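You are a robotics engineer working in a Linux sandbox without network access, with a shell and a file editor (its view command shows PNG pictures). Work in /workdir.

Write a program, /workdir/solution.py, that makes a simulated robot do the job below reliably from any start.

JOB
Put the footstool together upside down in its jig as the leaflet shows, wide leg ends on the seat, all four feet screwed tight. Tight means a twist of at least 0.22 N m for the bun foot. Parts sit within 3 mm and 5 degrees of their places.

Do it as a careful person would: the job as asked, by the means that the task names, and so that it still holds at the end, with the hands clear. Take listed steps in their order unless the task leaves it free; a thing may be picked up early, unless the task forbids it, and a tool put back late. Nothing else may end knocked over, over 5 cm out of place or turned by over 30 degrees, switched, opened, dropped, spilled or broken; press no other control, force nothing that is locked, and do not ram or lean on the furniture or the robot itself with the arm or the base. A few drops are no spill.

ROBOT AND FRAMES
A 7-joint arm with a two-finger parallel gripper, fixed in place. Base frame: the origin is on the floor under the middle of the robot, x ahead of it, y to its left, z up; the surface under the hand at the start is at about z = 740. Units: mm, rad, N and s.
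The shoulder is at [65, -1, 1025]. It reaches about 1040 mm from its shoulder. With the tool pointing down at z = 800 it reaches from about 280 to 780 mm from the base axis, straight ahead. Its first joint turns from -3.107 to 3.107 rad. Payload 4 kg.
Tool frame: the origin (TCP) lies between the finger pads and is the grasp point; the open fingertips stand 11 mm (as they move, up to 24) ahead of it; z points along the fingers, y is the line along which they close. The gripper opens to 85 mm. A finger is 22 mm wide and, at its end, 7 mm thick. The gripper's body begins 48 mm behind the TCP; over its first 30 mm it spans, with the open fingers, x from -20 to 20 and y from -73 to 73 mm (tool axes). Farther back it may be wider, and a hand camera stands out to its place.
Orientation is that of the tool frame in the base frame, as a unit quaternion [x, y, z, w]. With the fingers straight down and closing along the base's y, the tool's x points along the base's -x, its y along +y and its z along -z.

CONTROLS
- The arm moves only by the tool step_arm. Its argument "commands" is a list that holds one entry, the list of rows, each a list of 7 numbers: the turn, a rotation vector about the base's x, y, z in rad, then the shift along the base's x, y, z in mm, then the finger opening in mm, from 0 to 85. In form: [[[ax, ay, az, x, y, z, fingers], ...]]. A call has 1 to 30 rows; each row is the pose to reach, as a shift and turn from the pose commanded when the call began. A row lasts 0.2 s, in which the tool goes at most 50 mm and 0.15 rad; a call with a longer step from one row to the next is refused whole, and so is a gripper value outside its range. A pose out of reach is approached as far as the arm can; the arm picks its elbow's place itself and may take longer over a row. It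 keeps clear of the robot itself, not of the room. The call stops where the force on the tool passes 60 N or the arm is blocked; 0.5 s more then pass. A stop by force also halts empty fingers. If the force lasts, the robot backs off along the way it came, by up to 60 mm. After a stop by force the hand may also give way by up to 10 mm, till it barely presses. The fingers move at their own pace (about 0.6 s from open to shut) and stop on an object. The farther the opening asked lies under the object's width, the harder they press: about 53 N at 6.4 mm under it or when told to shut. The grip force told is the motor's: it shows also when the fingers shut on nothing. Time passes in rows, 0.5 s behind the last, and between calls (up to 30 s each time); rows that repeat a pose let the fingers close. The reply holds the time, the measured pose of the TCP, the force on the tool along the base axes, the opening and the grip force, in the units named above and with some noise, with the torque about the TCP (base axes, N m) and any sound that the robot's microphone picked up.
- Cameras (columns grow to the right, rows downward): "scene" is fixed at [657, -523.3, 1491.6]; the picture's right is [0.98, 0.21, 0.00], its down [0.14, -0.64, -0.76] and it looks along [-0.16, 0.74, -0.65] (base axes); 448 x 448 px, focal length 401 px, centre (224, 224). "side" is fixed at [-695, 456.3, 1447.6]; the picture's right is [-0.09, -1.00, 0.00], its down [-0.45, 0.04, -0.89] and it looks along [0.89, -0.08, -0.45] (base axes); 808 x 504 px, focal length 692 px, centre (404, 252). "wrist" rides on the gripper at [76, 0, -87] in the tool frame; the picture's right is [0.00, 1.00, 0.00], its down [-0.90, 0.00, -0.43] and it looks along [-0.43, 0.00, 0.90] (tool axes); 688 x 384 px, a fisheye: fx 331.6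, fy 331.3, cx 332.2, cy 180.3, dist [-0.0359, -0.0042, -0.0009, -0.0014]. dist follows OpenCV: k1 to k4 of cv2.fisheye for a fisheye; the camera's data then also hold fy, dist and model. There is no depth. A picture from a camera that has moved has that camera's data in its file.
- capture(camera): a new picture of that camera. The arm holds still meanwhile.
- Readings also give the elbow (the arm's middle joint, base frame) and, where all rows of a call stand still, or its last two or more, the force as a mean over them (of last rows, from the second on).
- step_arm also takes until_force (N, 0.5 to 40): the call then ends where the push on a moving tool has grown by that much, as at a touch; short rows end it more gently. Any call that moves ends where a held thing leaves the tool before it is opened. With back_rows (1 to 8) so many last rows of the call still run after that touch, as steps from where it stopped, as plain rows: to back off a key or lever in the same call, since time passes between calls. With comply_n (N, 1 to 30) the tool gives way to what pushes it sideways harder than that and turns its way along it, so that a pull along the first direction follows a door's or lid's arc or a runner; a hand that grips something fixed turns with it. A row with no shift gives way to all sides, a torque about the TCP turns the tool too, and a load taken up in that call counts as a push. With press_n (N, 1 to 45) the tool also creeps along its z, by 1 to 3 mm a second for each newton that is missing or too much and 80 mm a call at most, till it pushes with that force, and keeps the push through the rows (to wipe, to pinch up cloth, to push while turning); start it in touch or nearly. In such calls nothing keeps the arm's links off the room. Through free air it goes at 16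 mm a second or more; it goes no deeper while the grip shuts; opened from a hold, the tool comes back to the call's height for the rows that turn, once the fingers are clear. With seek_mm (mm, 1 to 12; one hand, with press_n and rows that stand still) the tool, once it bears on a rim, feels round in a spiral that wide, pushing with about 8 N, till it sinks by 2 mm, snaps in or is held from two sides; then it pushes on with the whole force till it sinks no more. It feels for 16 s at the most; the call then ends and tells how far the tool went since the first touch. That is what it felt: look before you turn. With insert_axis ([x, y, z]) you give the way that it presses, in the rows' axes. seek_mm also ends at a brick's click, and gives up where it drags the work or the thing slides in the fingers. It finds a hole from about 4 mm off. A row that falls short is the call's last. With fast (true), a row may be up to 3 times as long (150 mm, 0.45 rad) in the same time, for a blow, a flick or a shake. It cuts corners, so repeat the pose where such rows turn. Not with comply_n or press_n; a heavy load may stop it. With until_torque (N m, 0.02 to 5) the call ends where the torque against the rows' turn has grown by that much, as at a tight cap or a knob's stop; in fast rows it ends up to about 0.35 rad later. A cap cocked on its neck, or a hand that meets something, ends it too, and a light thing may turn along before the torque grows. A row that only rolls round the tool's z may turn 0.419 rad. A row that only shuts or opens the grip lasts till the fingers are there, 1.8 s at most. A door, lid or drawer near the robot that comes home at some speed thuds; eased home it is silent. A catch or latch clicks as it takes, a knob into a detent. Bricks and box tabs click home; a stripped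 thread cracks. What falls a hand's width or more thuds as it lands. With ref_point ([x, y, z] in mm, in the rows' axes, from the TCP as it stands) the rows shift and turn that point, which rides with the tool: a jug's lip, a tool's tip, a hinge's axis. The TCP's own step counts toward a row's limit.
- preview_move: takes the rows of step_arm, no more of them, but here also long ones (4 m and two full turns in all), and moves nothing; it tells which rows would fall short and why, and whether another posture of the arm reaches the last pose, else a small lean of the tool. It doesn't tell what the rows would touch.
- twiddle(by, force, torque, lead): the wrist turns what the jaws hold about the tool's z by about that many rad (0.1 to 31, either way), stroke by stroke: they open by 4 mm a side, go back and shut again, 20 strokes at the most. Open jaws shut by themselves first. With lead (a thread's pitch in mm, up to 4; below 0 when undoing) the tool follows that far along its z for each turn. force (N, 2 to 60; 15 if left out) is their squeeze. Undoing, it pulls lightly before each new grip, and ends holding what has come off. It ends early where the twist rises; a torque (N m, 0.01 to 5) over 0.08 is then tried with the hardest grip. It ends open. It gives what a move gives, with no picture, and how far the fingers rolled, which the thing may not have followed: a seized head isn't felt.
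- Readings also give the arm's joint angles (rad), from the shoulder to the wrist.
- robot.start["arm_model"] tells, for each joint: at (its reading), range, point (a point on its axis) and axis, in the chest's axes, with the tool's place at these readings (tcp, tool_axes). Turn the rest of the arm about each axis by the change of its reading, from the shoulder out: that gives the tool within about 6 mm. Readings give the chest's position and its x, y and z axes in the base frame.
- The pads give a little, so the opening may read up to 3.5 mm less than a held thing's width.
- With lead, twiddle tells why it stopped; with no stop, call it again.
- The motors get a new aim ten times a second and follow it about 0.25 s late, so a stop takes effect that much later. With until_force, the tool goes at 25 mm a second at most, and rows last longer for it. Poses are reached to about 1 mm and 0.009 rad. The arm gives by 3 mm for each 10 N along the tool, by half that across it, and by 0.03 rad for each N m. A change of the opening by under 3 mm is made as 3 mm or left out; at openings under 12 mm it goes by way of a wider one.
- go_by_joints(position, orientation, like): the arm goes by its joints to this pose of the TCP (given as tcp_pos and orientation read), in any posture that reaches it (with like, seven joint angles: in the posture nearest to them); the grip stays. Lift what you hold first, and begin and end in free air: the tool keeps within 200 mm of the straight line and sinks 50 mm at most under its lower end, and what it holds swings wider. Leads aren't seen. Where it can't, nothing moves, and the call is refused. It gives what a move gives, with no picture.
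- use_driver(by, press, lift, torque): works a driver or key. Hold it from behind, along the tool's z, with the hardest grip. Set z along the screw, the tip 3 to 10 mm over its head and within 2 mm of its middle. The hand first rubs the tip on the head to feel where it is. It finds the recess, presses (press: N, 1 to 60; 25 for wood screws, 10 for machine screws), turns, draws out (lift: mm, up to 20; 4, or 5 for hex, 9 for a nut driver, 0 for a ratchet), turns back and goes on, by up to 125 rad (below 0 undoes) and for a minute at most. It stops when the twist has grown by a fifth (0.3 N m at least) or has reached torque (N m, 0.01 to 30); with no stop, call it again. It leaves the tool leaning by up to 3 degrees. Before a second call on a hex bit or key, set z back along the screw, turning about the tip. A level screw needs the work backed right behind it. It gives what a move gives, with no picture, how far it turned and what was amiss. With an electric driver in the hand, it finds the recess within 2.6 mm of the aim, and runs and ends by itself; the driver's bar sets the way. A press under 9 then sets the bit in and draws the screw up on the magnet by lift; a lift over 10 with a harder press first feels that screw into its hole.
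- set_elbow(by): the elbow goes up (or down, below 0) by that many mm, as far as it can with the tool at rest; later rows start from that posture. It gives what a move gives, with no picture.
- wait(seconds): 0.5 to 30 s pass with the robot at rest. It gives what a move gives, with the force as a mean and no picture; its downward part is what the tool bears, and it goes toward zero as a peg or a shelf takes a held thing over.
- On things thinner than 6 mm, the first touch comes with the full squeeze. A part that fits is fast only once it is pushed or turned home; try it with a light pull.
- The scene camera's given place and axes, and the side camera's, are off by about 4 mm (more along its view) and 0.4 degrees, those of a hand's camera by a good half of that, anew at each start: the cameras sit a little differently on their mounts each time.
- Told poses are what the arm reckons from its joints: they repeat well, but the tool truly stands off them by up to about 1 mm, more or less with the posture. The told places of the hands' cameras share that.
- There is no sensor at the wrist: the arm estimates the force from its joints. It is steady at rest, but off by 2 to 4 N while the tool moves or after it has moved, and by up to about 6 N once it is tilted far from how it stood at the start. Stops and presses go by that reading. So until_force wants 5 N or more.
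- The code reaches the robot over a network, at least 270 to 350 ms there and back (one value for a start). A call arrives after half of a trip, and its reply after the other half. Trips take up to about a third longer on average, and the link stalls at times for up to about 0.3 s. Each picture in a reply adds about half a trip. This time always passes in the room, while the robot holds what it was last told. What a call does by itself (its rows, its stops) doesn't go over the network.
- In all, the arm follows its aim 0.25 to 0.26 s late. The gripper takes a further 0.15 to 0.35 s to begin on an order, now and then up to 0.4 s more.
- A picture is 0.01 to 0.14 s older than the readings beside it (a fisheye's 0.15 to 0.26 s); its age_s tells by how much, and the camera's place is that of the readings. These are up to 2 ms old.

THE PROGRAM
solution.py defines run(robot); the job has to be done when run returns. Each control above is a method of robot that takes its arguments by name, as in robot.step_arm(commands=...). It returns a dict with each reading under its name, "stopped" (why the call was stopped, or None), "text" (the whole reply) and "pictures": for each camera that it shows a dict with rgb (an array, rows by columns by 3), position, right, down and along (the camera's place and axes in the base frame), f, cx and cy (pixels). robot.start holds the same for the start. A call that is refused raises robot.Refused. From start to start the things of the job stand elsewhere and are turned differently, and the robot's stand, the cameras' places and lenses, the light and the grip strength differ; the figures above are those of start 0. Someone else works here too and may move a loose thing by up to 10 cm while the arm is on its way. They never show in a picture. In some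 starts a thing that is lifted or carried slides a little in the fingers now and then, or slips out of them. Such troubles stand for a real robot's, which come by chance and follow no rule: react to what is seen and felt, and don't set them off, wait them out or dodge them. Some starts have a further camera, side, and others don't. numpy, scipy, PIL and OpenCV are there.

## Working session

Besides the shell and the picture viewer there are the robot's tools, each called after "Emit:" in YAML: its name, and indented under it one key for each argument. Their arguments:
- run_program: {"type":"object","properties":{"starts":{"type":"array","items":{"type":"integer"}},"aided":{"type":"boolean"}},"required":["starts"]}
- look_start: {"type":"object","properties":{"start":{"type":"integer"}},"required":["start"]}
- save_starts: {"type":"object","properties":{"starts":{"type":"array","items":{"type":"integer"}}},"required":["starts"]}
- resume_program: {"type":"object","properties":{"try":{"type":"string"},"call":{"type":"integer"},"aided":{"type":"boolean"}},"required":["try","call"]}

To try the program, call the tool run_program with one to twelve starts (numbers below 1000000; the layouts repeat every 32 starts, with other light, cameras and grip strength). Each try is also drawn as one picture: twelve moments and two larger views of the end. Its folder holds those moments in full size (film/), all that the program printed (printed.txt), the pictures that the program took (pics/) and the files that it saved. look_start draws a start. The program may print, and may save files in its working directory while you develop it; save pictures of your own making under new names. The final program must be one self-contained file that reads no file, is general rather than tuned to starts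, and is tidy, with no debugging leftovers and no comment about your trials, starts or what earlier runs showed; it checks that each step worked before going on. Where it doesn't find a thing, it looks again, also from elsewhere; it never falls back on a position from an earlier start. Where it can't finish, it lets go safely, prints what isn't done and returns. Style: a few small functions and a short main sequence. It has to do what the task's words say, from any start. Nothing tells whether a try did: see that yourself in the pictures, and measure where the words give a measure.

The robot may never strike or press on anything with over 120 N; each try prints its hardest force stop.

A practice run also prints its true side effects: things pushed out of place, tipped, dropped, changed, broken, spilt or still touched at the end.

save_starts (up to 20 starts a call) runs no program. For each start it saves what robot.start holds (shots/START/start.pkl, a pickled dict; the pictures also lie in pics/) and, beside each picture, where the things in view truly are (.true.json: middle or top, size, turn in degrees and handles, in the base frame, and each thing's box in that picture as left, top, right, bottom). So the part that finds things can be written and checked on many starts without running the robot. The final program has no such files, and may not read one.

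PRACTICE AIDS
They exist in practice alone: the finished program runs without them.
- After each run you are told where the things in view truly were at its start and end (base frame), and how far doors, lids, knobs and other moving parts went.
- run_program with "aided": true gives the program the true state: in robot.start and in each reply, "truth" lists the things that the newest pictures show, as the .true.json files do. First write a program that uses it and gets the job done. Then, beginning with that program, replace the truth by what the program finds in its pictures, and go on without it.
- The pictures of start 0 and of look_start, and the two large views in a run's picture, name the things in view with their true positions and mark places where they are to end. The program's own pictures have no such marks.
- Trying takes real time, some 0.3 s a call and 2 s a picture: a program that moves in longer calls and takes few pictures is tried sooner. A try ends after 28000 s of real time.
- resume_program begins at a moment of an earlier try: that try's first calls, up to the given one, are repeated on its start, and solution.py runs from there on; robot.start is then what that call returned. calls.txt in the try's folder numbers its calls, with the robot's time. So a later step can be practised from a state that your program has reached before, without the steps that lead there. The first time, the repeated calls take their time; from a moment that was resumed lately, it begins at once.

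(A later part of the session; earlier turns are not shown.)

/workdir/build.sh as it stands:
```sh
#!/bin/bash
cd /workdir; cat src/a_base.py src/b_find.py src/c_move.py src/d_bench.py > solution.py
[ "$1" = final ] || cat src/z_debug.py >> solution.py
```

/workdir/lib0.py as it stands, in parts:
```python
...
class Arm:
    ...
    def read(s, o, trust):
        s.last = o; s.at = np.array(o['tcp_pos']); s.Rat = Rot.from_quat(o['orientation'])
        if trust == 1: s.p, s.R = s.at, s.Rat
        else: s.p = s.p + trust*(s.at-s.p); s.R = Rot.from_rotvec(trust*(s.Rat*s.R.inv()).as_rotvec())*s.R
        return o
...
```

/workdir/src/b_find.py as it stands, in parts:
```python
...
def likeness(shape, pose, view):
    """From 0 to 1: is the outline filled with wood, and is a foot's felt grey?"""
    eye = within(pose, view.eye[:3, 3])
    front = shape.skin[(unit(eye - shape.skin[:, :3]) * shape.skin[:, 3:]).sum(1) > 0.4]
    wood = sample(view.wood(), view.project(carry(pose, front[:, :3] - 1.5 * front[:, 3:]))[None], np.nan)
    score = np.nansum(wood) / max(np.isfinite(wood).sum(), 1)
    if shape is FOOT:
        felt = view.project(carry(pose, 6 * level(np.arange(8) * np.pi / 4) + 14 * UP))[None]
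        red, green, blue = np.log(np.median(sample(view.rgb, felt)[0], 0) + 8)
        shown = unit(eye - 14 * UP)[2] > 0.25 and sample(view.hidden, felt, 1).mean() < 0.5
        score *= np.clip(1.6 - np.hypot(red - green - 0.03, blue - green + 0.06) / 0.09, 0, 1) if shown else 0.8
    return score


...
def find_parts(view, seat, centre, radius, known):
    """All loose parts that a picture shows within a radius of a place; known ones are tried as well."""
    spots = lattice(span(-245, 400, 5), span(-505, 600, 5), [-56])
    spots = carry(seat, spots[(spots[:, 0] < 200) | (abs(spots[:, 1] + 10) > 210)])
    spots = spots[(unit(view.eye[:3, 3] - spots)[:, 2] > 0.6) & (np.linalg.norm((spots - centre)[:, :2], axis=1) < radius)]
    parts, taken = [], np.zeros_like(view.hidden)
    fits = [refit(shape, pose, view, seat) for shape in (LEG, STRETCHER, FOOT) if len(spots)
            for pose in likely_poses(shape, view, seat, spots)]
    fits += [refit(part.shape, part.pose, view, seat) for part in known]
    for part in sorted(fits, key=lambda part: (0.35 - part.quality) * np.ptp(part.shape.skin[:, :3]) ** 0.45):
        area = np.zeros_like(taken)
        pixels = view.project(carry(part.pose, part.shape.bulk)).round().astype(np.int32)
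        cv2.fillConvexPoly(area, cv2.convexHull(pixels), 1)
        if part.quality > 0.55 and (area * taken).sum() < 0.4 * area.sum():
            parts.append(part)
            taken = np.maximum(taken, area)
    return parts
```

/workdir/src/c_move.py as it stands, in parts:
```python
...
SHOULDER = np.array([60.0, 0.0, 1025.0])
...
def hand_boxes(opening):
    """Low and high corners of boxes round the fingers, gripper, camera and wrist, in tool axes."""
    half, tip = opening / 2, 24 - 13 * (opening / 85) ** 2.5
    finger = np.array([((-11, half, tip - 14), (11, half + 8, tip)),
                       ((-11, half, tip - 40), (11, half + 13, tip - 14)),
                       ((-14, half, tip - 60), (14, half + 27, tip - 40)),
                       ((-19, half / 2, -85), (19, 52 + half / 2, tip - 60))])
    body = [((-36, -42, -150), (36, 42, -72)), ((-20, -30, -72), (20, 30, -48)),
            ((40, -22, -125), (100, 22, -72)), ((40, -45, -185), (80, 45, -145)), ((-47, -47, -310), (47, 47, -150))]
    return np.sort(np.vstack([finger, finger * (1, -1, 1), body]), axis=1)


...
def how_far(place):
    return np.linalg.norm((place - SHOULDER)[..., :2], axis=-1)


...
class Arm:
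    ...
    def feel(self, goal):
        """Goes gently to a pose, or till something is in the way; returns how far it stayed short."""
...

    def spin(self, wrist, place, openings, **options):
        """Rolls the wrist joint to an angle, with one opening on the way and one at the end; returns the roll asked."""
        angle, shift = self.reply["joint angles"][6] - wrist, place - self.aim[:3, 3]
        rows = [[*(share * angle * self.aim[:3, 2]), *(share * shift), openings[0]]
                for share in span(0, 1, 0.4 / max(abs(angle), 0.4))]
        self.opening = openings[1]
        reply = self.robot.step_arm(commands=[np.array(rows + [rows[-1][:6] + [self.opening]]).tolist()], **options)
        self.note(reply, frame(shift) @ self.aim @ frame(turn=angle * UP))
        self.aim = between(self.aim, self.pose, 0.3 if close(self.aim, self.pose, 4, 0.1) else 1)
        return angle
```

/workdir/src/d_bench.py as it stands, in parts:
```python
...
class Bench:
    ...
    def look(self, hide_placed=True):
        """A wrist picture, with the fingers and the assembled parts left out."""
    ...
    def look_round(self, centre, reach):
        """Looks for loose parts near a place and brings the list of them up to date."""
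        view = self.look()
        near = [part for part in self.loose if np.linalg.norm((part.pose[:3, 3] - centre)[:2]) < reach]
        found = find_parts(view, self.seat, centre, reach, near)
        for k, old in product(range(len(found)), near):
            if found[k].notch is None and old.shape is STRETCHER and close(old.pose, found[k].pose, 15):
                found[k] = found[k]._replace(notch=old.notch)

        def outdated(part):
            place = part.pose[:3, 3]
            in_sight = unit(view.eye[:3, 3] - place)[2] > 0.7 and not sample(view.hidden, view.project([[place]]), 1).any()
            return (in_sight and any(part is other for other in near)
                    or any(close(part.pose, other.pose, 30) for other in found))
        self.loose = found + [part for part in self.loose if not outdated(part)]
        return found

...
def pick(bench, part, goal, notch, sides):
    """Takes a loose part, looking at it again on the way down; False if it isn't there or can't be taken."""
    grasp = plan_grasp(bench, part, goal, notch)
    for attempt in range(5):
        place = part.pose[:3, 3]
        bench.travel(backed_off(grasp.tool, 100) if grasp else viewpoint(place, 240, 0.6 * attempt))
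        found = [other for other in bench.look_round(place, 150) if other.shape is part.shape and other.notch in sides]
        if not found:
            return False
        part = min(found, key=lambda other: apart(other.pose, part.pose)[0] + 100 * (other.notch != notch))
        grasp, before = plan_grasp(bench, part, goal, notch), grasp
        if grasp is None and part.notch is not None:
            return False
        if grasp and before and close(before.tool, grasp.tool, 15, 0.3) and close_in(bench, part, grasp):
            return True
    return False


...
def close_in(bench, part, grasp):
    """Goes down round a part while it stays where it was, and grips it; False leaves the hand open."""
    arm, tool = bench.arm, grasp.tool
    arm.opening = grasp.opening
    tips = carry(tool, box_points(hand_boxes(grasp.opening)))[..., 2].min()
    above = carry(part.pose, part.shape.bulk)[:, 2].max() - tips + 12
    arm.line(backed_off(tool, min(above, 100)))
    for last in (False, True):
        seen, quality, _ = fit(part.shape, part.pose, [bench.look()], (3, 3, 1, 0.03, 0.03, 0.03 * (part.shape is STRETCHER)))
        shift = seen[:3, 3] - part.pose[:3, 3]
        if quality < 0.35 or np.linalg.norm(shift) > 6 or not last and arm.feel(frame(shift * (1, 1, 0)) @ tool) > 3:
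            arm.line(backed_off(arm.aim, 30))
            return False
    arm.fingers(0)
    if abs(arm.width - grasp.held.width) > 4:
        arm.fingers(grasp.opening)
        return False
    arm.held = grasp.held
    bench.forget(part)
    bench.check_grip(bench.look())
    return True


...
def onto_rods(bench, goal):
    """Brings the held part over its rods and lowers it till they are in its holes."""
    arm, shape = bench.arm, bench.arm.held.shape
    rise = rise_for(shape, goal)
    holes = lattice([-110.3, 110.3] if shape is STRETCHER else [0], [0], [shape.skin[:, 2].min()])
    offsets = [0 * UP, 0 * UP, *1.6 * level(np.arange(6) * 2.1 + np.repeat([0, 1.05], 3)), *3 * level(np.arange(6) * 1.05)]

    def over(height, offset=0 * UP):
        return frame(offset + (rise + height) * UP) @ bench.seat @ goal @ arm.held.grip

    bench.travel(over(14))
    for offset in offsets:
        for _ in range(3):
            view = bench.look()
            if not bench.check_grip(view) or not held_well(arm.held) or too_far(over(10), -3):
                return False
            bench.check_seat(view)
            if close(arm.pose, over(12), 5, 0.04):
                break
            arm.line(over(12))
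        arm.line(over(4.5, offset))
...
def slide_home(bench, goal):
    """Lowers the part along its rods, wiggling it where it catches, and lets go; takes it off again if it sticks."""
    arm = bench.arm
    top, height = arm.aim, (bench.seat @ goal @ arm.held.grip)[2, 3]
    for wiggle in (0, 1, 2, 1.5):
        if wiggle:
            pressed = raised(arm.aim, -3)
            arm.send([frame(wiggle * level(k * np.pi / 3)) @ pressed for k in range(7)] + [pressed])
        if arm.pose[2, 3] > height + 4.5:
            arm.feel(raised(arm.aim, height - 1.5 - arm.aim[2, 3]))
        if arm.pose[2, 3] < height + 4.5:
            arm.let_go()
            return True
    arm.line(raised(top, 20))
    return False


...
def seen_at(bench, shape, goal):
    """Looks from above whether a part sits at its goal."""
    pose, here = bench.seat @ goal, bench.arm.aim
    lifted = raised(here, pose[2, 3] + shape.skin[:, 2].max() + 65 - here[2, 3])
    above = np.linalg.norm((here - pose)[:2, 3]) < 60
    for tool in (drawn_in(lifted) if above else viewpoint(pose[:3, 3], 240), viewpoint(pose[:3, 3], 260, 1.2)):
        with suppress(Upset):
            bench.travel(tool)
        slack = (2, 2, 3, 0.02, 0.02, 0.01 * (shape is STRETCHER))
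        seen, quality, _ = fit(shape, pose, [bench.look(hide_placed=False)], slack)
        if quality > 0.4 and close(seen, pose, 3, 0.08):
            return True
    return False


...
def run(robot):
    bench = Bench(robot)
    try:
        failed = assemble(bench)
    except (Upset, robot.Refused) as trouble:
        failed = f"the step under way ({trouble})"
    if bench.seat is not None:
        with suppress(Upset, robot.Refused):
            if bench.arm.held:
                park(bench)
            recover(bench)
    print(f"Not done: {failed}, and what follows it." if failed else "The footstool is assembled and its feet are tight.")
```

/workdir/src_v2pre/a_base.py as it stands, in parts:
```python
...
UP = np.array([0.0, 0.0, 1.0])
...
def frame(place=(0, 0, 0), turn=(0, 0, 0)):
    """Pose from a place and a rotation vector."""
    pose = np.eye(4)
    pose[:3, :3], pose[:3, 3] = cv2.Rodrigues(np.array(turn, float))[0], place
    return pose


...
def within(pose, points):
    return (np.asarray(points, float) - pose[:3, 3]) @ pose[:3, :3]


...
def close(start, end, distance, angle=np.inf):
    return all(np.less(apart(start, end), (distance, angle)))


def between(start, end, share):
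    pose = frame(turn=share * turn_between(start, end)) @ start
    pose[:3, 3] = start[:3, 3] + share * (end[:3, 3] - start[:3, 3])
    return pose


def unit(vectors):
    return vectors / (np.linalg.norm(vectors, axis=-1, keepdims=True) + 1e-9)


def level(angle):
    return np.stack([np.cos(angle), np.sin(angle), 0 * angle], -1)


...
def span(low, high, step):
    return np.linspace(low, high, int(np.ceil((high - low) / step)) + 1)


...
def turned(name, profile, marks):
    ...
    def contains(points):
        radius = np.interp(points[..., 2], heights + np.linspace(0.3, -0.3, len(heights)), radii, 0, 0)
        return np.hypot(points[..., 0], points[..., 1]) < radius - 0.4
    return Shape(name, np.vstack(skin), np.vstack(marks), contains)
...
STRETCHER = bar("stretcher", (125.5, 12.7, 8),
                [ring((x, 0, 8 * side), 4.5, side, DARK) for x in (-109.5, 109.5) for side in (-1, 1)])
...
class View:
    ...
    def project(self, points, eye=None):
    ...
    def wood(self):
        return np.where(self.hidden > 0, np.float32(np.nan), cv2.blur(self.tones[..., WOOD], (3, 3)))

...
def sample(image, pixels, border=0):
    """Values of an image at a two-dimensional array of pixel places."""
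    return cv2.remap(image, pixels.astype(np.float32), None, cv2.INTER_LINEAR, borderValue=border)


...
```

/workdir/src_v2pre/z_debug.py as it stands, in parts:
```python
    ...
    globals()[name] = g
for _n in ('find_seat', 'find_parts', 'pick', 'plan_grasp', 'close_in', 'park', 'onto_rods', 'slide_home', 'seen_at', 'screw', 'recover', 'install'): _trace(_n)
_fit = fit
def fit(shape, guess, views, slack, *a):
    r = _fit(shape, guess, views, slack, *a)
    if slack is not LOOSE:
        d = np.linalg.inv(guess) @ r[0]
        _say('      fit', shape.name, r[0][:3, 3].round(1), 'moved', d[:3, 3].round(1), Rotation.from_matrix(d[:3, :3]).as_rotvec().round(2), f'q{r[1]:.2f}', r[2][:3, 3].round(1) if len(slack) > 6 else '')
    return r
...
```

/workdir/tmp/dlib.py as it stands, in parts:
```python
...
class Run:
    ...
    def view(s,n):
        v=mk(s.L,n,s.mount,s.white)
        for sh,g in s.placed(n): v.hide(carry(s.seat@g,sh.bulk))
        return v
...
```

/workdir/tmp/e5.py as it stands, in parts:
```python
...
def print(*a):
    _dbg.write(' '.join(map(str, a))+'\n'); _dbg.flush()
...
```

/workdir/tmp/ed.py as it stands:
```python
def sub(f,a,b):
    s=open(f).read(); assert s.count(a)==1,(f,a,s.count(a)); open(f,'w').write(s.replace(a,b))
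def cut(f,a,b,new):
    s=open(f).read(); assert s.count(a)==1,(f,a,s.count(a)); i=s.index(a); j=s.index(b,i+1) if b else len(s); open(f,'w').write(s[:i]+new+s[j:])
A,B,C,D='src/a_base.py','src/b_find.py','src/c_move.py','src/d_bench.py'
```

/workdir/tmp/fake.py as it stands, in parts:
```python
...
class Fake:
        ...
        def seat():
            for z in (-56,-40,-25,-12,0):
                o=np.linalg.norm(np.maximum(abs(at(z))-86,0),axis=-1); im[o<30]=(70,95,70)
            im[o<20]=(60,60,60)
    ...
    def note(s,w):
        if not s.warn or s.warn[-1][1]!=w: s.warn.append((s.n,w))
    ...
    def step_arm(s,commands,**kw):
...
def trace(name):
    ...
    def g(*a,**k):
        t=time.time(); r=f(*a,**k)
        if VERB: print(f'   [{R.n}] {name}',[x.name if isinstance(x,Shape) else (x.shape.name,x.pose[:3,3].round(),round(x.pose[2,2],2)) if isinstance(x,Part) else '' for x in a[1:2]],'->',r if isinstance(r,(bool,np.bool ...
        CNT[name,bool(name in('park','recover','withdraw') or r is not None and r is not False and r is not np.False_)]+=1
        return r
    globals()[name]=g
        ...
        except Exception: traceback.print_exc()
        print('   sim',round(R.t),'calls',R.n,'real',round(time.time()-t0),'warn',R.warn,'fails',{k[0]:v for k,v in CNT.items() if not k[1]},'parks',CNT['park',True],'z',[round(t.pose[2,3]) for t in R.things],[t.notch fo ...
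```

```bash
cd /workdir && ./build.sh final && python3 -c "import ast;ast.parse(open('solution.py').read())" && wc -l solution.py && cat tmp/v1.py && sed -n 1,60p tmp/vlib.py
```

```text
1229 solution.py
exec(open('tmp/dlib.py').read())
ims=[]; R=None
for a in sys.argv[1:]:
    r,n=a.split(':'); n=int(n); r=r if '_' in r else '012_start'+r
    if R is None or R.r!=r: R=Run(r)
    v=R.view(n); t=time.time(); P=find_parts(v,R.seat,R.centre(v),330,[])
    print(a,f'{time.time()-t:.1f}s',[(p.shape.name,within(R.seat,p.pose[:3,3]).round().tolist(),round(p.pose[2,2],2),round(float(p.quality),2),bool(p.notch)) for p in P],'\n    truth',[(s.name,within(R.seat,c).round().tolist(),t) for s,c,t,y in R.truth(n)])
    ims.append(draw(v,[p[:3] for p in P],1))
sheet(ims)
import sys; sys.path.insert(0,'.')
from geo import readlog, trueseat, save, truth0
exec(''.join(open(f'src/{n}.py').read() for n in ('a_base','b_find','c_move','d_bench')))
np.set_printoptions(precision=2,suppress=True,linewidth=200)
import time, pickle
NAME={'leg':' leg','foot':'bun','stretcher':'stretcher'}
def draw(view,items,z=2):
    im=cv2.resize((255*(view.lens['rgb']/255)**.7).astype('u1'),None,fx=z,fy=z,interpolation=cv2.INTER_CUBIC)
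    im[cv2.resize(view.hidden,None,fx=z,fy=z)>.5,1]+=25
    for it in items:
        shape,pose=it[:2]
        pts,_,tones=outline(shape,pose,view)
        for p in view.project(carry(pose,pts)):
            x,y=((p+.5)*z-.5).round().astype(int)
            if 0<=y<im.shape[0] and 0<=x<im.shape[1]: im[y,x]=(0,255,255)
        if len(it)>2: cv2.putText(im,f'{shape.name[0]}{it[2]:.2f}',tuple((view.project(pose[:3,3])*z+[12,0]).astype(int).tolist()),0,.45,(255,255,0),1)
    return im
def calib(L,s):
    c,yaw=trueseat(s); g=frame([*c,808],yaw*UP)
    I=[i for i,(n,k,o) in enumerate(L[:14]) if n=='capture' and 'wrist' in o['pictures']]
    V=[mk(L,i) for i in I]; V=[v for v in V if fit(SEAT,g,[v],[4,4,1,0,0,.02])[1]>.6]
    seat,q,m=fit(SEAT,g,V,[10,10,.7,0,0,.1,2,2,2,.005,.005,.005])
    px=np.vstack([sample(v.rgb,v.project(carry(seat,lattice(span(-60,60,10),span(-60,60,10),[0])))[None])[0] for v in V])
    w=np.median(px/px.mean(1,keepdims=True),0)
    return seat,m,w
def mk(L,i,mount=np.eye(4),white=1.):
    v=View(L[i][2]['pictures']['wrist'],mount,white)
    w=[o['gripper_width'] for _,_,o in L[:i] if 'gripper_width' in o][-1]
    v.tool=v.told@np.linalg.inv(CAMERA)
    for p in box_points(hand_boxes(w)[:10]): v.hide(carry(v.tool,p))
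    return v
def sheet(ims,cols=2,out='tmp/a.png'):
    while len(ims)%cols: ims.append(ims[0]*0)
    save(out,np.vstack([np.hstack(ims[i:i+cols]) for i in range(0,len(ims),cols)]))
SH={'leg':LEG,'foot':FOOT,'stretcher':STRETCHER,'seat':SEAT}
def load_run(r): return readlog(f'runs/{r}/log.pkl'), pickle.load(open(f'runs/{r}/ev.pkl','rb'))
def view_of(L,e,mount=None,seat=None,hide=True):
    v=View(L[e['n']][2]['pictures']['wrist'],e['mount'] if mount is None else mount,e['white']); v.tool=v.told@np.linalg.inv(CAMERA)
    for p in box_points(hand_boxes(e['width'])[:10]): v.hide(carry(v.tool,p))
    for n,g in e['placed'] if hide else []: v.hide(carry((e['seat'] if seat is None else seat)@g,SH[n].bulk))
    return v
def recal(L,E,z=808,sz=.02):
    g=E[0]['res'][0].copy(); g[2,3]=z
    V=[mk(L,i) for i in range(E[0]['n'],E[1]['n']+1) if L[i][0]=='capture']
    return fit(SEAT,g,V,(10,10,sz,0,0,.1,3,3,4,.005,.005,.005))+(V,)
def rv(P): return Rotation.from_matrix(P[:3,:3]).as_rotvec()
```

```bash
cd /workdir && export OMP_NUM_THREADS=1; python3 tmp/v1.py 15:319 15:337 15:391 15:449 11:269 11:456 | cut -c1-400
```

```text
15:319 2.4s [('stretcher', [-32.0, -259.0, -48.0], np.float64(1.0), 0.89, False), ('foot', [48.0, -390.0, -42.0], np.float64(1.0), 0.95, False), ('foot', [-22.0, -343.0, -42.0], np.float64(1.0), 0.86, False)] 
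    truth [('stretcher', [29.0, -157.0, -48.0], 0), ('stretcher', [-9.0, -260.0, -48.0], 180), ('foot', [-184.0, -304.0, -42.0], 0), ('foot', [-23.0, -343.0, -42.0], 0), ('foot', [-113.0, -376.0, -42.0], 0), ('foot', [47.0, -389.0, -42.0], 0)]
15:337 2.3s [('stretcher', [-9.0, -259.0, -48.0], np.float64(1.0), 0.84, False), ('stretcher', [79.0, -154.0, -42.0], np.float64(0.28), 0.65, False), ('foot', [-185.0, -304.0, -40.0], np.float64(0.99), 0.76, False)] 
    truth [('stretcher', [29.0, -157.0, -48.0], 0), ('stretcher', [-9.0, -260.0, -48.0], 180), ('foot', [-184.0, -304.0, -42.0], 0), ('foot', [-23.0, -343.0, -42.0], 0), ('foot', [-113.0, -376.0, -42.0], 0), ('foot', [47.0, -389.0, -42.0], 0)]
15:391 2.9s [('stretcher', [-2.0, -197.0, -48.0], np.float64(1.0), 0.86, False), ('stretcher', [29.0, -157.0, -48.0], np.float64(1.0), 0.81, False), ('foot', [79.0, -75.0, 22.0], np.float64(0.16), 0.74, False)] 
    truth [('stretcher', [29.0, -157.0, -48.0], 0), ('stretcher', [-1.0, -198.0, -48.0], 0), ('foot', [-184.0, -304.0, -42.0], 0), ('foot', [-23.0, -343.0, -42.0], 0), ('foot', [-113.0, -376.0, -42.0], 0), ('foot', [47.0, -389.0, -42.0], 0)]
15:449 2.3s [('leg', [64.0, -195.0, -34.0], np.float64(-0.13), 0.55, False)] 
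    truth [('stretcher', [29.0, -157.0, -48.0], 0), ('stretcher', [-1.0, -198.0, -48.0], 0), ('foot', [-184.0, -304.0, -42.0], 0), ('foot', [-23.0, -343.0, -42.0], 0), ('foot', [-113.0, -376.0, -42.0], 0), ('foot', [47.0, -389.0, -42.0], 0)]
11:269 4.3s [('stretcher', [-10.0, -259.0, -48.0], np.float64(1.0), 0.88, False), ('stretcher', [28.0, 27.0, 18.0], np.float64(1.0), 0.65, False), ('foot', [-45.0, -420.0, -42.0], np.float64(1.0), 0.94, False), ('foot', [-49.0, -350.0, -42.0], np.float64(1.0), 0.93, False), ('foot', [-168.0, -328.0, -42.0], np.float64(1.0), 0.92, False)] 
    truth [('stretcher', [31.0, 34.0, 8.0], 180), ('stretcher', [-10.0, -261.0, -48.0], 180), ('foot', [-168.0, -329.0, -42.0], 0), ('foot', [-45.0, -421.0, -42.0], 0), ('foot', [-50.0, -351.0, -42.0], 0), ('foot', [137.0, -405.0, -42.0], 0)]
11:456 2.9s [('stretcher', [-9.0, -261.0, -48.0], np.float64(1.0), 0.85, False)] 
    truth [('stretcher', [-10.0, -262.0, -48.0], 180), ('foot', [37.0, -131.0, -35.0], 90), ('foot', [-49.0, -234.0, -35.0], 90), ('foot', [137.0, -405.0, -42.0], 0)]
```

View /workdir/tmp/a.png

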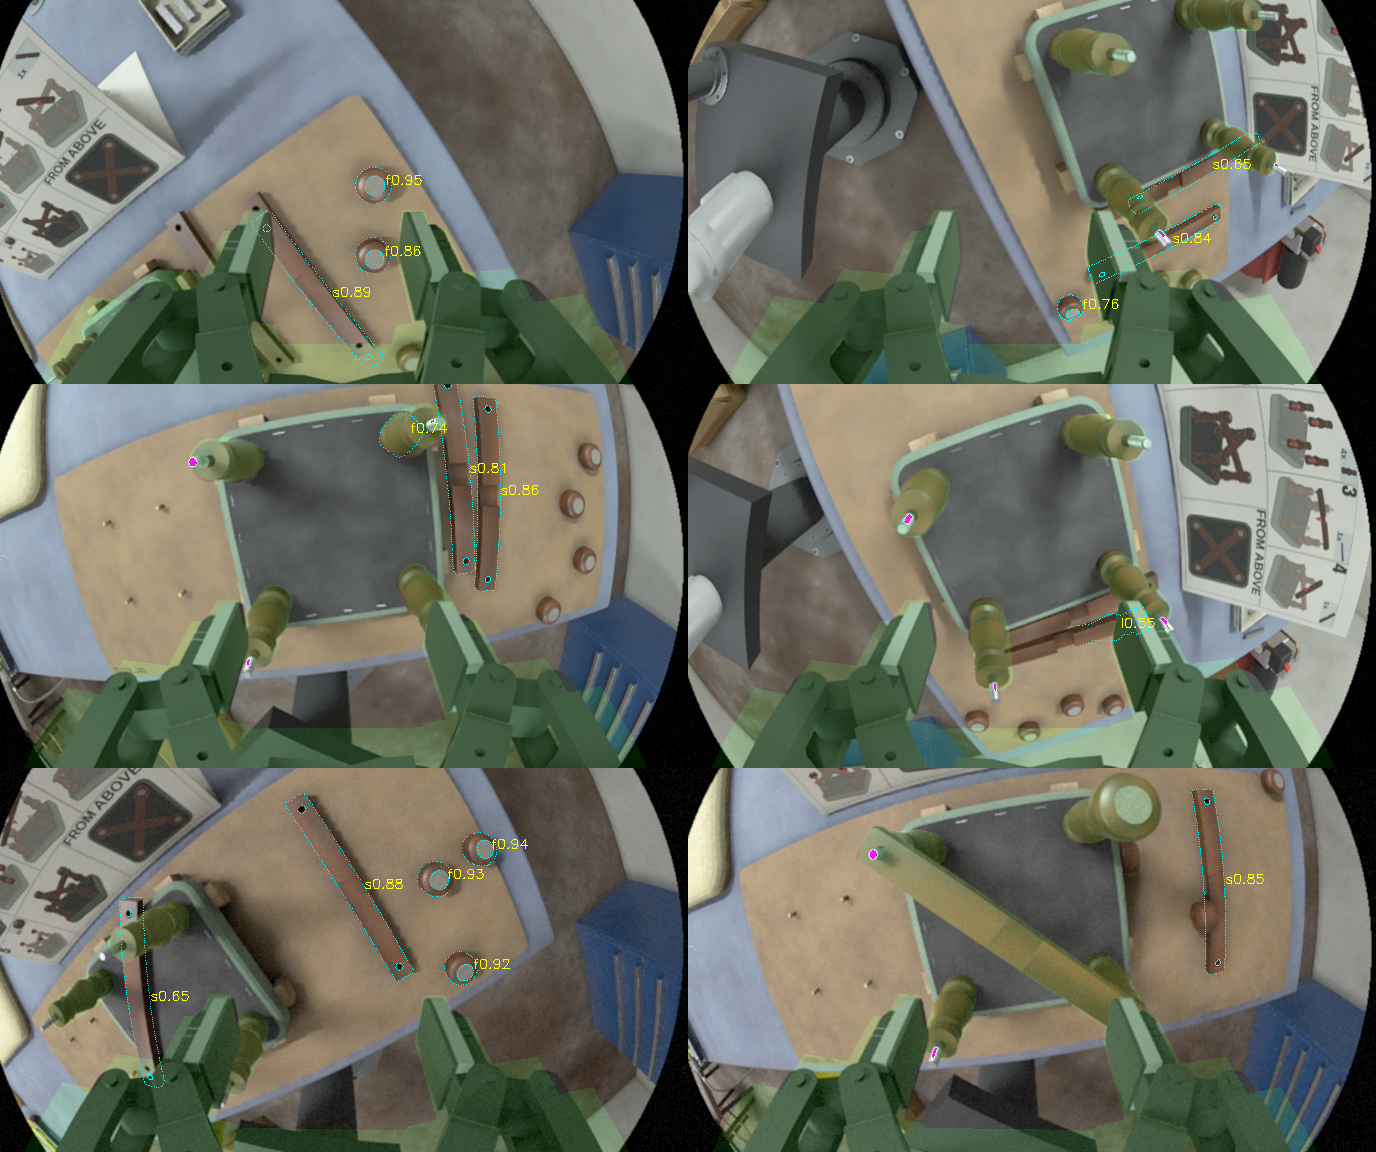

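```bash
cd /workdir && export OMP_NUM_THREADS=1; python3 - <<'E'
exec(open('tmp/ed.py').read())
sub(B,"    score = np.nansum(wood) / max(np.isfinite(wood).sum(), 1)\n","    score = np.nansum(wood) / max(np.isfinite(wood).sum(), 0.5 * wood.size)\n")
sub(B,"    spots = spots[(unit(view.eye[:3, 3] - spots)[:, 2] > 0.6) & (np.linalg.norm((spots - centre)[:, :2], axis=1) < radius)]\n",
"    spots = spots[(unit(view.eye[:3, 3] - spots)[:, 2] > 0.6) & (across(spots - centre) < radius)]\n")
sub(A,"def level(angle):","def across(vectors):\n    return np.linalg.norm(vectors[..., :2], axis=-1)\n\n\ndef level(angle):")
sub(C,"    return np.linalg.norm((place - SHOULDER)[..., :2], axis=-1)","    return across(place - SHOULDER)")
sub(A,"        return np.hypot(points[..., 0], points[..., 1]) < radius - 0.4","        return across(points) < radius - 0.4")
sub(C,"""            ((40, -22, -125), (100, 22, -72)), ((40, -45, -185), (80, 45, -145)), ((-47, -47, -310), (47, 47, -150))]""",
"""            ((40, -22, -125), (100, 22, -72)), ((40, -45, -185), (80, 45, -145)),
            ((-47, -47, -310), (47, 47, -150))]""")
cut(C,'    def spin(self, wrist, place, openings, **options):',None,'''    def spin(self, wrist, place, openings, **options):
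        """Rolls the wrist to an angle, with one opening on the way and one at the end; returns the roll asked."""
        angle, shift = self.reply["joint angles"][6] - wrist, place - self.aim[:3, 3]
        rows = [[*(share * angle * self.aim[:3, 2]), *(share * shift), openings[0]]
                for share in span(0, 1, 0.4 / max(abs(angle), 0.4))]
        self.opening = openings[1]
        rows.append(rows[-1][:6] + [self.opening])
        reply = self.robot.step_arm(commands=[np.array(rows).tolist()], **options)
        self.note(reply, frame(shift) @ self.aim @ frame(turn=angle * UP))
        self.aim = between(self.aim, self.pose, 0.3 if close(self.aim, self.pose, 4, 0.1) else 1)
        return angle
''')
sub(D,"if np.linalg.norm((part.pose[:3, 3] - centre)[:2]) < reach]","if across(part.pose[:3, 3] - centre) < reach]")
sub(D,"""            in_sight = unit(view.eye[:3, 3] - place)[2] > 0.7 and not sample(view.hidden, view.project([[place]]), 1).any()
""","""            hidden = sample(view.hidden, view.project([[place]]), 1).any()
            in_sight = unit(view.eye[:3, 3] - place)[2] > 0.7 and not hidden
""")
sub(D,"""        found = [other for other in bench.look_round(place, 150) if other.shape is part.shape and other.notch in sides]
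""","""        found = [other for other in bench.look_round(place, 150)
                 if other.shape is part.shape and other.notch in sides]
""")
sub(D,"""    for last in (False, True):
        seen, quality, _ = fit(part.shape, part.pose, [bench.look()], (3, 3, 1, 0.03, 0.03, 0.03 * (part.shape is STRETCHER)))
        shift = seen[:3, 3] - part.pose[:3, 3]
        if quality < 0.35 or np.linalg.norm(shift) > 6 or not last and arm.feel(frame(shift * (1, 1, 0)) @ tool) > 3:
""","""    slack = (3, 3, 1, 0.03, 0.03, 0.03 * (part.shape is STRETCHER))
    for down in (False, True):
        seen, quality, _ = fit(part.shape, part.pose, [bench.look()], slack)
        goal = frame((seen - part.pose)[:3, 3] * (1, 1, 0)) @ tool
        if quality < 0.35 or not close(seen, part.pose, 6) or not down and arm.feel(goal) > 3:
""")
sub(D,"""    offsets = [0 * UP, 0 * UP, *1.6 * level(np.arange(6) * 2.1 + np.repeat([0, 1.05], 3)), *3 * level(np.arange(6) * 1.05)]
""","""    ways = level(np.array([0, 2, 4, 1, 3, 5]) * np.pi / 3)
""")
sub(D,"    for offset in offsets:\n","    for offset in (0 * UP, 0 * UP, *1.6 * ways, *3 * ways):\n")
sub(D,'''    """Lowers the part along its rods, wiggling it where it catches, and lets go; takes it off again if it sticks."""''','''    """Lowers the part along its rods, wiggling it where it catches, and lets go; lifts it off if it sticks."""''')
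sub(D,'''    print(f"Not done: {failed}, and what follows it." if failed else "The footstool is assembled and its feet are tight.")''',
'''    if failed:
        print(f"Not done: {failed}, and what follows it.")
    else:
        print("The footstool is assembled and its feet are tight.")''')
sub(D,"    above = np.linalg.norm((here - pose)[:2, 3]) < 60","    above = across((here - pose)[:3, 3]) < 60")
sub('src/z_debug.py',"'recover', 'install')","'recover', 'withdraw', 'install')")
E
./build.sh final; awk 'length>116{print FILENAME": "FNR": "length}' src/[a-d]*.py; (timeout 500 python3 tmp/fake.py 13 30 slip > tmp/o1.txt 2>&1 & timeout 500 python3 tmp/fake.py 10 29 slip > tmp/o2.txt 2>&1; wait); cut -c1-500 tmp/o1.txt tmp/o2.txt
```

```text
== layout 13 The footstool is assembled and its feet are tight.
   sim 865 calls 444 real 63 warn [(23, '(slip)'), (59, 'held touches jig'), (59, 'held touches leg'), (89, '(slip)'), (107, 'held touches jig'), (155, '(slip)')] fails {'seen_at': 6, 'plan_grasp': 1} parks 5 z [863, 863, 863, 863, 926, 926, 948, 948, 948, 948] [True, False]
== layout 30 The footstool is assembled and its feet are tight.
   sim 822 calls 420 real 55 warn [(77, '(slip)'), (119, 'held touches jig'), (185, '(slip)')] fails {'seen_at': 7, 'plan_grasp': 1} parks 1 z [863, 863, 863, 863, 926, 926, 948, 948, 948, 948] [True, False]
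== layout 10 Not done: setting the legs on their rods, and what follows it.
   sim 384 calls 219 real 89 warn [(55, '(slip)')] fails {'seen_at': 2} parks 2 z [863, 826, 863, 863, 760, 760, 759, 766, 766, 766] [True, False]
== layout 29 Not done: setting the legs on their rods, and what follows it.
   sim 294 calls 180 real 66 warn [(55, '(slip)')] fails {'seen_at': 1, 'pick': 2} parks 0 z [863, 826, 863, 863, 760, 760, 766, 766, 754, 766] [True, False]
```

```bash
cd /workdir && export OMP_NUM_THREADS=1; python3 - <<'E'
exec(open('tmp/ed.py').read())
sub('tmp/fake.py',"        print('   sim',","        if VERB:\n            for t in R.things: print(t.shape.name,within(R.seat,t.pose[:3,3]).round(),(R.seat[:3,:3].T@t.pose[:3,2]).round(2))\n        print('   sim',")
E
(timeout 500 python3 tmp/fake.py 29 slip v > tmp/o1.txt 2>&1 & timeout 500 python3 tmp/fake.py 10 slip v > tmp/o2.txt 2>&1; wait); tail -n 32 tmp/o1.txt | cut -c1-200;  tail -n 12 tmp/o2.txt | cut -c1-200
```

```text
   [47] slide_home [''] -> True 0.1s
   [47] plan_grasp [('leg', array([457., 528., 807.]), np.float64(1.0))] -> lean 0.15 roll 0.00 pitch 0.15 z 49 open 54 0.0s
   [49] plan_grasp [('leg', array([457., 528., 807.]), np.float64(1.0))] -> lean 0.15 roll 0.00 pitch 0.15 z 49 open 54 0.0s
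   [55] close_in [('leg', array([457., 528., 807.]), np.float64(1.0))] -> True 0.4s
   [55] pick [('leg', array([457., 528., 807.]), np.float64(1.0))] -> True 1.4s
   [60] withdraw [] -> None 0.0s
   [61] recover [] -> None 0.0s
   [65] seen_at ['leg'] -> False 0.3s
   [67] plan_grasp [('leg', array([411., 607., 807.]), np.float64(1.0))] -> lean 0.15 roll -0.01 pitch 0.15 z 49 open 54 0.0s
   [69] plan_grasp [('leg', array([411., 607., 807.]), np.float64(1.0))] -> lean 0.15 roll 0.00 pitch 0.15 z 49 open 54 0.0s
   [75] close_in [('leg', array([411., 607., 807.]), np.float64(1.0))] -> True 0.4s
   [75] pick [('leg', array([411., 607., 807.]), np.float64(1.0))] -> True 1.0s
   [80] onto_rods [''] -> True 0.4s
   [83] slide_home [''] -> True 0.1s
   [109] plan_grasp [('leg', array([924., 150., 807.]), np.float64(1.0))] -> lean 0.60 roll 0.00 pitch 0.60 z 48 open 54 0.0s
   [111] pick [('leg', array([924., 150., 807.]), np.float64(1.0))] -> False 0.5s
   [155] plan_grasp [('leg', array([924., 150., 807.]), np.float64(1.0))] -> lean 0.60 roll 0.00 pitch 0.60 z 48 open 54 0.0s
   [157] pick [('leg', array([924., 150., 807.]), np.float64(1.0))] -> False 0.5s
   [179] withdraw [] -> None 0.0s
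   [180] recover [] -> None 0.0s
Not done: setting the legs on their rods, and what follows it.
leg [ 78. -78.  55.] [0. 0. 1.]
leg [ 87. 153.  18.] [-0.21 -0.98 -0.06]
leg [-78. -78.  55.] [0. 0. 1.]
leg [78. 78. 55.] [0. 0. 1.]
stretcher [ -10. -195.  -48.] [0. 0. 1.]
stretcher [ -10. -260.  -48.] [0. 0. 1.]
foot [ -14. -322.  -42.] [0. 0. 1.]
foot [-187. -386.  -42.] [0. 0. 1.]
foot [ -73. -470.  -54.] [0. 0. 1.]
foot [ 149. -374.  -42.] [0. 0. 1.]
   sim 294 calls 180 real 86 warn [(55, '(slip)')] fails {'seen_at': 1, 'pick': 2} parks 0 z [863, 826, 863, 863, 760, 760, 766, 766, 754, 766] [True, False]
Not done: setting the legs on their rods, and what follows it.
leg [ 78. -78.  55.] [0. 0. 1.]
leg [-50. 146.  18.] [ 0.48 -0.88 -0.06]
leg [-78. -78.  55.] [0. 0. 1.]
leg [78. 78. 55.] [0. 0. 1.]
stretcher [ -10. -195.  -48.] [0. 0. 1.]
stretcher [ -10. -260.  -48.] [0. 0. 1.]
foot [ -81. -457.  -49.] [ 0.   -0.47  0.88]
foot [ -45. -337.  -42.] [0. 0. 1.]
foot [   3. -437.  -42.] [0. 0. 1.]
foot [ 131. -361.  -42.] [0. 0. 1.]
   sim 384 calls 219 real 101 warn [(55, '(slip)')] fails {'seen_at': 2} parks 2 z [863, 826, 863, 863, 760, 760, 759, 766, 766, 766] [True, False]
```

```bash
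cd /workdir && ./build.sh && tail -n 5 solution.py
```

```text
    _R = _Log(robot)
    try: _run(_R)
    except _Over: print('time limit of the debug build')
    except Exception: _say(traceback.format_exc()); raise
    _say('end')
```

Emit:
run_program:
  starts: [45,62,42,61,36,56,47,52]

```text
start 45: the program ran to its end; ended at 894 s after 351 calls; force stops 0; side effects: none; picture: runs/013_start45/film.png
truly, at the start (base frame, mm): turned stool leg middle [223.0, 363.0, 807.0], turned 0.0 degrees; turned stool leg middle [442.0, 619.0, 759.0], turned 140.0 degrees; turned stool leg middle [130.0, 348.0, 807.0], turned -88.0 degrees; turned stool leg middle [304.0, 488.0, 807.0], turned -178.0 degrees; notched stretcher middle [583.0, 124.0, 760.0], turned 45.0 degrees; notched stretcher middle [629.0, 78.0, 760.0], turned 45.0 degrees; bun foot middle [575.0, -131.0, 766.0], turned -161.0 degrees; bun foot middle [681.0, 13.0, 766.0], turned -97.0 degrees; bun foot middle [773.0, -64.0, 757.0], turned 154.0 degrees; bun foot middle [746.0, 53.0, 766.0], turned 110.0 degrees; padded stool top middle [453.0, 269.0, 850.0], turned -45.0 degrees; stool jig middle [431.0, 247.0, 761.0], turned -45.0 degrees
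truly, at the end (base frame, mm): turned stool leg middle [563.0, 268.0, 863.0], turned -37.0 degrees; turned stool leg middle [341.0, 272.0, 863.0], turned 111.0 degrees; turned stool leg middle [450.0, 160.0, 863.0], turned -152.0 degrees; turned stool leg middle [453.0, 381.0, 863.0], turned 164.0 degrees; notched stretcher middle [453.0, 269.0, 926.0], turned -1.0 degrees; notched stretcher middle [453.0, 270.0, 926.0], turned 89.0 degrees; bun foot middle [342.0, 271.0, 948.0], turned -119.0 degrees; bun foot middle [563.0, 268.0, 948.0], turned -98.0 degrees; bun foot middle [454.0, 380.0, 948.0], turned -149.0 degrees; bun foot middle [451.0, 160.0, 948.0], turned 125.0 degrees; padded stool top middle [452.0, 270.0, 850.0], turned -46.0 degrees; stool jig middle [431.0, 248.0, 761.0], turned -45.0 degrees
The footstool is assembled and its feet are tight.

start 62: the program ran to its end; ended at 778 s after 288 calls; force stops 0; side effects: none; picture: runs/013_start62/film.png
truly, at the start (base frame, mm): turned stool leg middle [178.0, 365.0, 807.0], turned 126.0 degrees; turned stool leg middle [310.0, 482.0, 807.0], turned 12.0 degrees; turned stool leg middle [213.0, 424.0, 807.0], turned -111.0 degrees; turned stool leg middle [435.0, 626.0, 759.0], turned -41.0 degrees; notched stretcher middle [583.0, 124.0, 760.0], turned 45.0 degrees; notched stretcher middle [629.0, 78.0, 760.0], turned 45.0 degrees; bun foot middle [588.0, -73.0, 766.0], turned -99.0 degrees; bun foot middle [697.0, -91.0, 766.0], turned 94.0 degrees; bun foot middle [788.0, -58.0, 754.0], turned -29.0 degrees; bun foot middle [851.0, 22.0, 759.0], turned 54.0 degrees; padded stool top middle [452.0, 269.0, 850.0], turned -45.0 degrees; stool jig middle [431.0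, 248.0, 761.0], turned -45.0 degrees; footstool leaflet middle [683.0, 482.0, 873.0], turned -44.0 degrees
truly, at the end (base frame, mm): turned stool leg middle [564.0, 268.0, 863.0], turned 84.0 degrees; turned stool leg middle [454.0, 378.0, 863.0], turned -6.0 degrees; turned stool leg middle [453.0, 158.0, 863.0], turned -166.0 degrees; turned stool leg middle [343.0, 268.0, 863.0], turned -38.0 degrees; notched stretcher middle [454.0, 269.0, 926.0], turned 0.0 degrees; notched stretcher middle [454.0, 269.0, 926.0], turned 90.0 degrees; bun foot middle [564.0, 268.0, 948.0], turned -89.0 degrees; bun foot middle [453.0, 158.0, 948.0], turned 114.0 degrees; bun foot middle [454.0, 379.0, 948.0], turned 27.0 degrees; bun foot middle [343.0, 269.0, 948.0], turned 69.0 degrees; padded stool top middle [453.0, 268.0, 850.0], turned -45.0 degrees; stool jig middle [431.0, 248.0, 761.0], turned -45.0 degrees
The footstool is assembled and its feet are tight.

start 42: the program ran to its end; ended at 679 s after 256 calls; force stops 0; side effects: none; picture: runs/013_start42/film.png
truly, at the start (base frame, mm): turned stool leg middle [122.0, 409.0, 807.0], turned -78.0 degrees; turned stool leg middle [264.0, 578.0, 807.0], turned -116.0 degrees; turned stool leg middle [78.0, 462.0, 807.0], turned 96.0 degrees; turned stool leg middle [239.0, 652.0, 807.0], turned 63.0 degrees; notched stretcher middle [513.0, 194.0, 760.0], turned 45.0 degrees; notched stretcher middle [559.0, 148.0, 760.0], turned 45.0 degrees; bun foot middle [648.0, -42.0, 759.0], turned -113.0 degrees; bun foot middle [589.0, 70.0, 766.0], turned 120.0 degrees; bun foot middle [694.0, 33.0, 766.0], turned 61.0 degrees; bun foot middle [730.0, 177.0, 766.0], turned 90.0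 degrees; padded stool top middle [382.0, 339.0, 850.0], turned -45.0 degrees; stool jig middle [361.0, 318.0, 761.0], turned -45.0 degrees
truly, at the end (base frame, mm): turned stool leg middle [492.0, 337.0, 863.0], turned -116.0 degrees; turned stool leg middle [383.0, 450.0, 863.0], turned -128.0 degrees; turned stool leg middle [379.0, 229.0, 863.0], turned 40.0 degrees; turned stool leg middle [271.0, 342.0, 863.0], turned 47.0 degrees; notched stretcher middle [381.0, 339.0, 926.0], turned -1.0 degrees; notched stretcher middle [382.0, 340.0, 926.0], turned 89.0 degrees; bun foot middle [271.0, 342.0, 948.0], turned -29.0 degrees; bun foot middle [379.0, 229.0, 948.0], turned 121.0 degrees; bun foot middle [491.0, 337.0, 948.0], turned 64.0 degrees; bun foot middle [383.0, 450.0, 948.0], turned 132.0 degrees; padded stool top middle [381.0, 339.0, 850.0], turned -46.0 degrees; stool jig middle [361.0, 318.0, 761.0], turned -45.0 degrees
The footstool is assembled and its feet are tight.

start 61: the program ran to its end; ended at 1017 s after 413 calls; force stops 0; side effects: none; picture: runs/013_start61/film.png
truly, at the start (base frame, mm): turned stool leg middle [237.0, 471.0, 807.0], turned 78.0 degrees; turned stool leg middle [457.0, 528.0, 807.0], turned -105.0 degrees; turned stool leg middle [259.0, 550.0, 807.0], turned 132.0 degrees; turned stool leg middle [411.0, 608.0, 807.0], turned -69.0 degrees; notched stretcher middle [689.0, 159.0, 760.0], turned 45.0 degrees; notched stretcher middle [735.0, 113.0, 760.0], turned 45.0 degrees; bun foot middle [776.0, 66.0, 766.0], turned 126.0 degrees; bun foot middle [699.0, -101.0, 766.0], turned 26.0 degrees; bun foot middle [839.0, -80.0, 754.0], turned -138.0 degrees; bun foot middle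 [928.0, 145.0, 766.0], turned -76.0 degrees
truly, at the end (base frame, mm): turned stool leg middle [560.0, 417.0, 863.0], turned -62.0 degrees; turned stool leg middle [669.0, 304.0, 863.0], turned -129.0 degrees; turned stool leg middle [449.0, 307.0, 863.0], turned 106.0 degrees; turned stool leg middle [558.0, 196.0, 863.0], turned -115.0 degrees; notched stretcher middle [559.0, 306.0, 926.0], turned -1.0 degrees; notched stretcher middle [559.0, 306.0, 926.0], turned 90.0 degrees; bun foot middle [670.0, 305.0, 948.0], turned 121.0 degrees; bun foot middle [449.0, 308.0, 948.0], turned 50.0 degrees; bun foot middle [558.0, 196.0, 948.0], turned -124.0 degrees; bun foot middle [561.0, 417.0, 948.0], turned -60.0 degrees; padded stool top middle [559.0, 306.0, 850.0], turned -46.0 degrees; stool jig middle [538.0, 283.0, 761.0], turned -45.0 degrees
The footstool is assembled and its feet are tight.

start 36: the program ran to its end; ended at 682 s after 246 calls; force stops 0; side effects: none; picture: runs/013_start36/film.png
truly, at the start (base frame, mm): turned stool leg middle [418.0, 213.0, 807.0], turned 42.0 degrees; turned stool leg middle [572.0, 183.0, 807.0], turned 27.0 degrees; turned stool leg middle [345.0, 202.0, 807.0], turned -28.0 degrees; turned stool leg middle [510.0, 240.0, 807.0], turned -90.0 degrees; notched stretcher middle [450.0, -275.0, 760.0], turned 0.0 degrees; notched stretcher middle [450.0, -340.0, 760.0], turned 0.0 degrees; bun foot middle [315.0, -419.0, 766.0], turned 38.0 degrees; bun foot middle [298.0, -508.0, 766.0], turned -174.0 degrees; bun foot middle [463.0, -532.0, 760.0], turned 131.0 degrees; bun foot middle [573.0, -510.0, 766.0], turned -47.0 degrees; padded stool top middle [460.0, -80.0, 850.0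], turned -90.0 degrees; stool jig middle [430.0, -80.0, 761.0], turned -90.0 degrees; footstool leaflet middle [762.0, -106.0, 873.0], turned -85.0 degrees
truly, at the end (base frame, mm): turned stool leg middle [379.0, -156.0, 863.0], turned -20.0 degrees; turned stool leg middle [381.0, 0.0, 863.0], turned 6.0 degrees; turned stool leg middle [535.0, -159.0, 863.0], turned -79.0 degrees; turned stool leg middle [538.0, -2.0, 863.0], turned -119.0 degrees; notched stretcher middle [459.0, -80.0, 926.0], turned -46.0 degrees; notched stretcher middle [459.0, -79.0, 926.0], turned 44.0 degrees; bun foot middle [536.0, -158.0, 948.0], turned 40.0 degrees; bun foot middle [380.0, -156.0, 948.0], turned -144.0 degrees; bun foot middle [382.0, 0.0, 948.0], turned -135.0 degrees; bun foot middle [538.0, -2.0, 948.0], turned -17.0 degrees; padded stool top middle [459.0, -79.0, 850.0], turned -91.0 degrees; stool jig middle [430.0, -80.0, 761.0], turned -90.0 degrees
The footstool is assembled and its feet are tight.

start 56: the program ran to its end; ended at 672 s after 245 calls; force stops 0; side effects: none; picture: runs/013_start56/film.png
truly, at the start (base frame, mm): turned stool leg middle [67.0, 531.0, 807.0], turned 8.0 degrees; turned stool leg middle [314.0, 513.0, 807.0], turned -75.0 degrees; turned stool leg middle [87.0, 384.0, 807.0], turned 119.0 degrees; turned stool leg middle [271.0, 565.0, 807.0], turned -11.0 degrees; notched stretcher middle [548.0, 159.0, 760.0], turned 45.0 degrees; notched stretcher middle [594.0, 113.0, 760.0], turned 45.0 degrees; bun foot middle [643.0, -84.0, 766.0], turned -151.0 degrees; bun foot middle [448.0, -4.0, 766.0], turned -49.0 degrees; bun foot middle [723.0, -40.0, 758.0], turned 110.0 degrees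; bun foot middle [744.0, 37.0, 766.0], turned 23.0 degrees; padded stool top middle [417.0, 304.0, 850.0], turned -45.0 degrees; stool jig middle [396.0, 283.0, 761.0], turned -45.0 degrees
truly, at the end (base frame, mm): turned stool leg middle [526.0, 303.0, 863.0], turned -52.0 degrees; turned stool leg middle [417.0, 415.0, 863.0], turned -95.0 degrees; turned stool leg middle [415.0, 194.0, 863.0], turned 62.0 degrees; turned stool leg middle [306.0, 306.0, 863.0], turned -36.0 degrees; notched stretcher middle [417.0, 305.0, 926.0], turned -1.0 degrees; notched stretcher middle [416.0, 305.0, 926.0], turned 89.0 degrees; bun foot middle [527.0, 304.0, 948.0], turned -150.0 degrees; bun foot middle [306.0, 306.0, 948.0], turned -18.0 degrees; bun foot middle [418.0, 416.0, 948.0], turned 177.0 degrees; bun foot middle [415.0, 195.0, 948.0], turned 36.0 degrees; padded stool top middle [416.0, 305.0, 850.0], turned -46.0 degrees; stool jig middle [396.0, 283.0, 761.0], turned -45.0 degrees
The footstool is assembled and its feet are tight.

start 47: the program ran to its end; ended at 687 s after 243 calls; force stops 0; side effects: none; picture: runs/013_start47/film.png
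truly, at the start (base frame, mm): turned stool leg middle [318.0, 569.0, 807.0], turned 123.0 degrees; turned stool leg middle [446.0, 625.0, 807.0], turned -121.0 degrees; turned stool leg middle [172.0, 525.0, 807.0], turned 47.0 degrees; turned stool leg middle [375.0, 605.0, 807.0], turned 75.0 degrees; notched stretcher middle [654.0, 195.0, 760.0], turned 45.0 degrees; notched stretcher middle [700.0, 149.0, 760.0], turned 45.0 degrees; bun foot middle [607.0, -6.0, 766.0], turned 15.0 degrees; bun foot middle [749.0, 80.0, 766.0], turned -35.0 degrees; bun foot middle [709.0, -7.0, 766.0], turned -162.0 degrees; bun foot middle [832.0, 96.0, 766.0], turned -165.0 degrees; padded stool top middle [523.0, 340.0, 850.0], turned -45.0 degrees; stool jig middle [502.0, 318.0, 761.0], turned -45.0 degrees
truly, at the end (base frame, mm): turned stool leg middle [521.0, 227.0, 863.0], turned 87.0 degrees; turned stool leg middle [411.0, 338.0, 863.0], turned -134.0 degrees; turned stool leg middle [632.0, 337.0, 863.0], turned -2.0 degrees; turned stool leg middle [522.0, 448.0, 863.0], turned 57.0 degrees; notched stretcher middle [522.0, 339.0, 926.0], turned 0.0 degrees; notched stretcher middle [522.0, 338.0, 926.0], turned 90.0 degrees; bun foot middle [632.0, 337.0, 948.0], turned 14.0 degrees; bun foot middle [521.0, 228.0, 948.0], turned -33.0 degrees; bun foot middle [522.0, 448.0, 948.0], turned -115.0 degrees; bun foot middle [411.0, 339.0, 948.0], turned -143.0 degrees; padded stool top middle [522.0, 338.0, 850.0], turned -45.0 degrees; stool jig middle [502.0, 318.0, 761.0], turned -45.0 degrees
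The footstool is assembled and its feet are tight.

start 52: the program ran to its end; ended at 755 s after 302 calls; force stops 0; side effects: none; picture: runs/013_start52/film.png
truly, at the start (base frame, mm): turned stool leg middle [286.0, 441.0, 807.0], turned -20.0 degrees; turned stool leg middle [336.0, 576.0, 807.0], turned 87.0 degrees; turned stool leg middle [131.0, 375.0, 807.0], turned 56.0 degrees; turned stool leg middle [261.0, 530.0, 807.0], turned -45.0 degrees; notched stretcher middle [788.0, -68.0, 748.0], turned -139.0 degrees; notched stretcher middle [629.0, 78.0, 760.0], turned 45.0 degrees; bun foot middle [556.0, -116.0, 766.0], turned -75.0 degrees; bun foot middle [475.0, -30.0, 766.0], turned -68.0 degrees; bun foot middle [655.0, -5.0, 766.0], turned 40.0 degrees; bun foot middle [759.0, 12.0, 766.0], turned -41.0 degrees
truly, at the end (base frame, mm): turned stool leg middle [562.0, 266.0, 863.0], turned -53.0 degrees; turned stool leg middle [452.0, 377.0, 863.0], turned 67.0 degrees; turned stool leg middle [341.0, 267.0, 863.0], turned 26.0 degrees; turned stool leg middle [451.0, 156.0, 863.0], turned -100.0 degrees; notched stretcher middle [452.0, 267.0, 926.0], turned 180.0 degrees; notched stretcher middle [452.0, 266.0, 926.0], turned 89.0 degrees; bun foot middle [452.0, 157.0, 948.0], turned -54.0 degrees; bun foot middle [562.0, 266.0, 948.0], turned -73.0 degrees; bun foot middle [453.0, 377.0, 948.0], turned 87.0 degrees; bun foot middle [342.0, 267.0, 948.0], turned -20.0 degrees; padded stool top middle [452.0, 267.0, 850.0], turned -45.0 degrees; stool jig middle [431.0, 247.0, 761.0], turned -45.0 degrees
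The footstool is assembled and its feet are tight.
```

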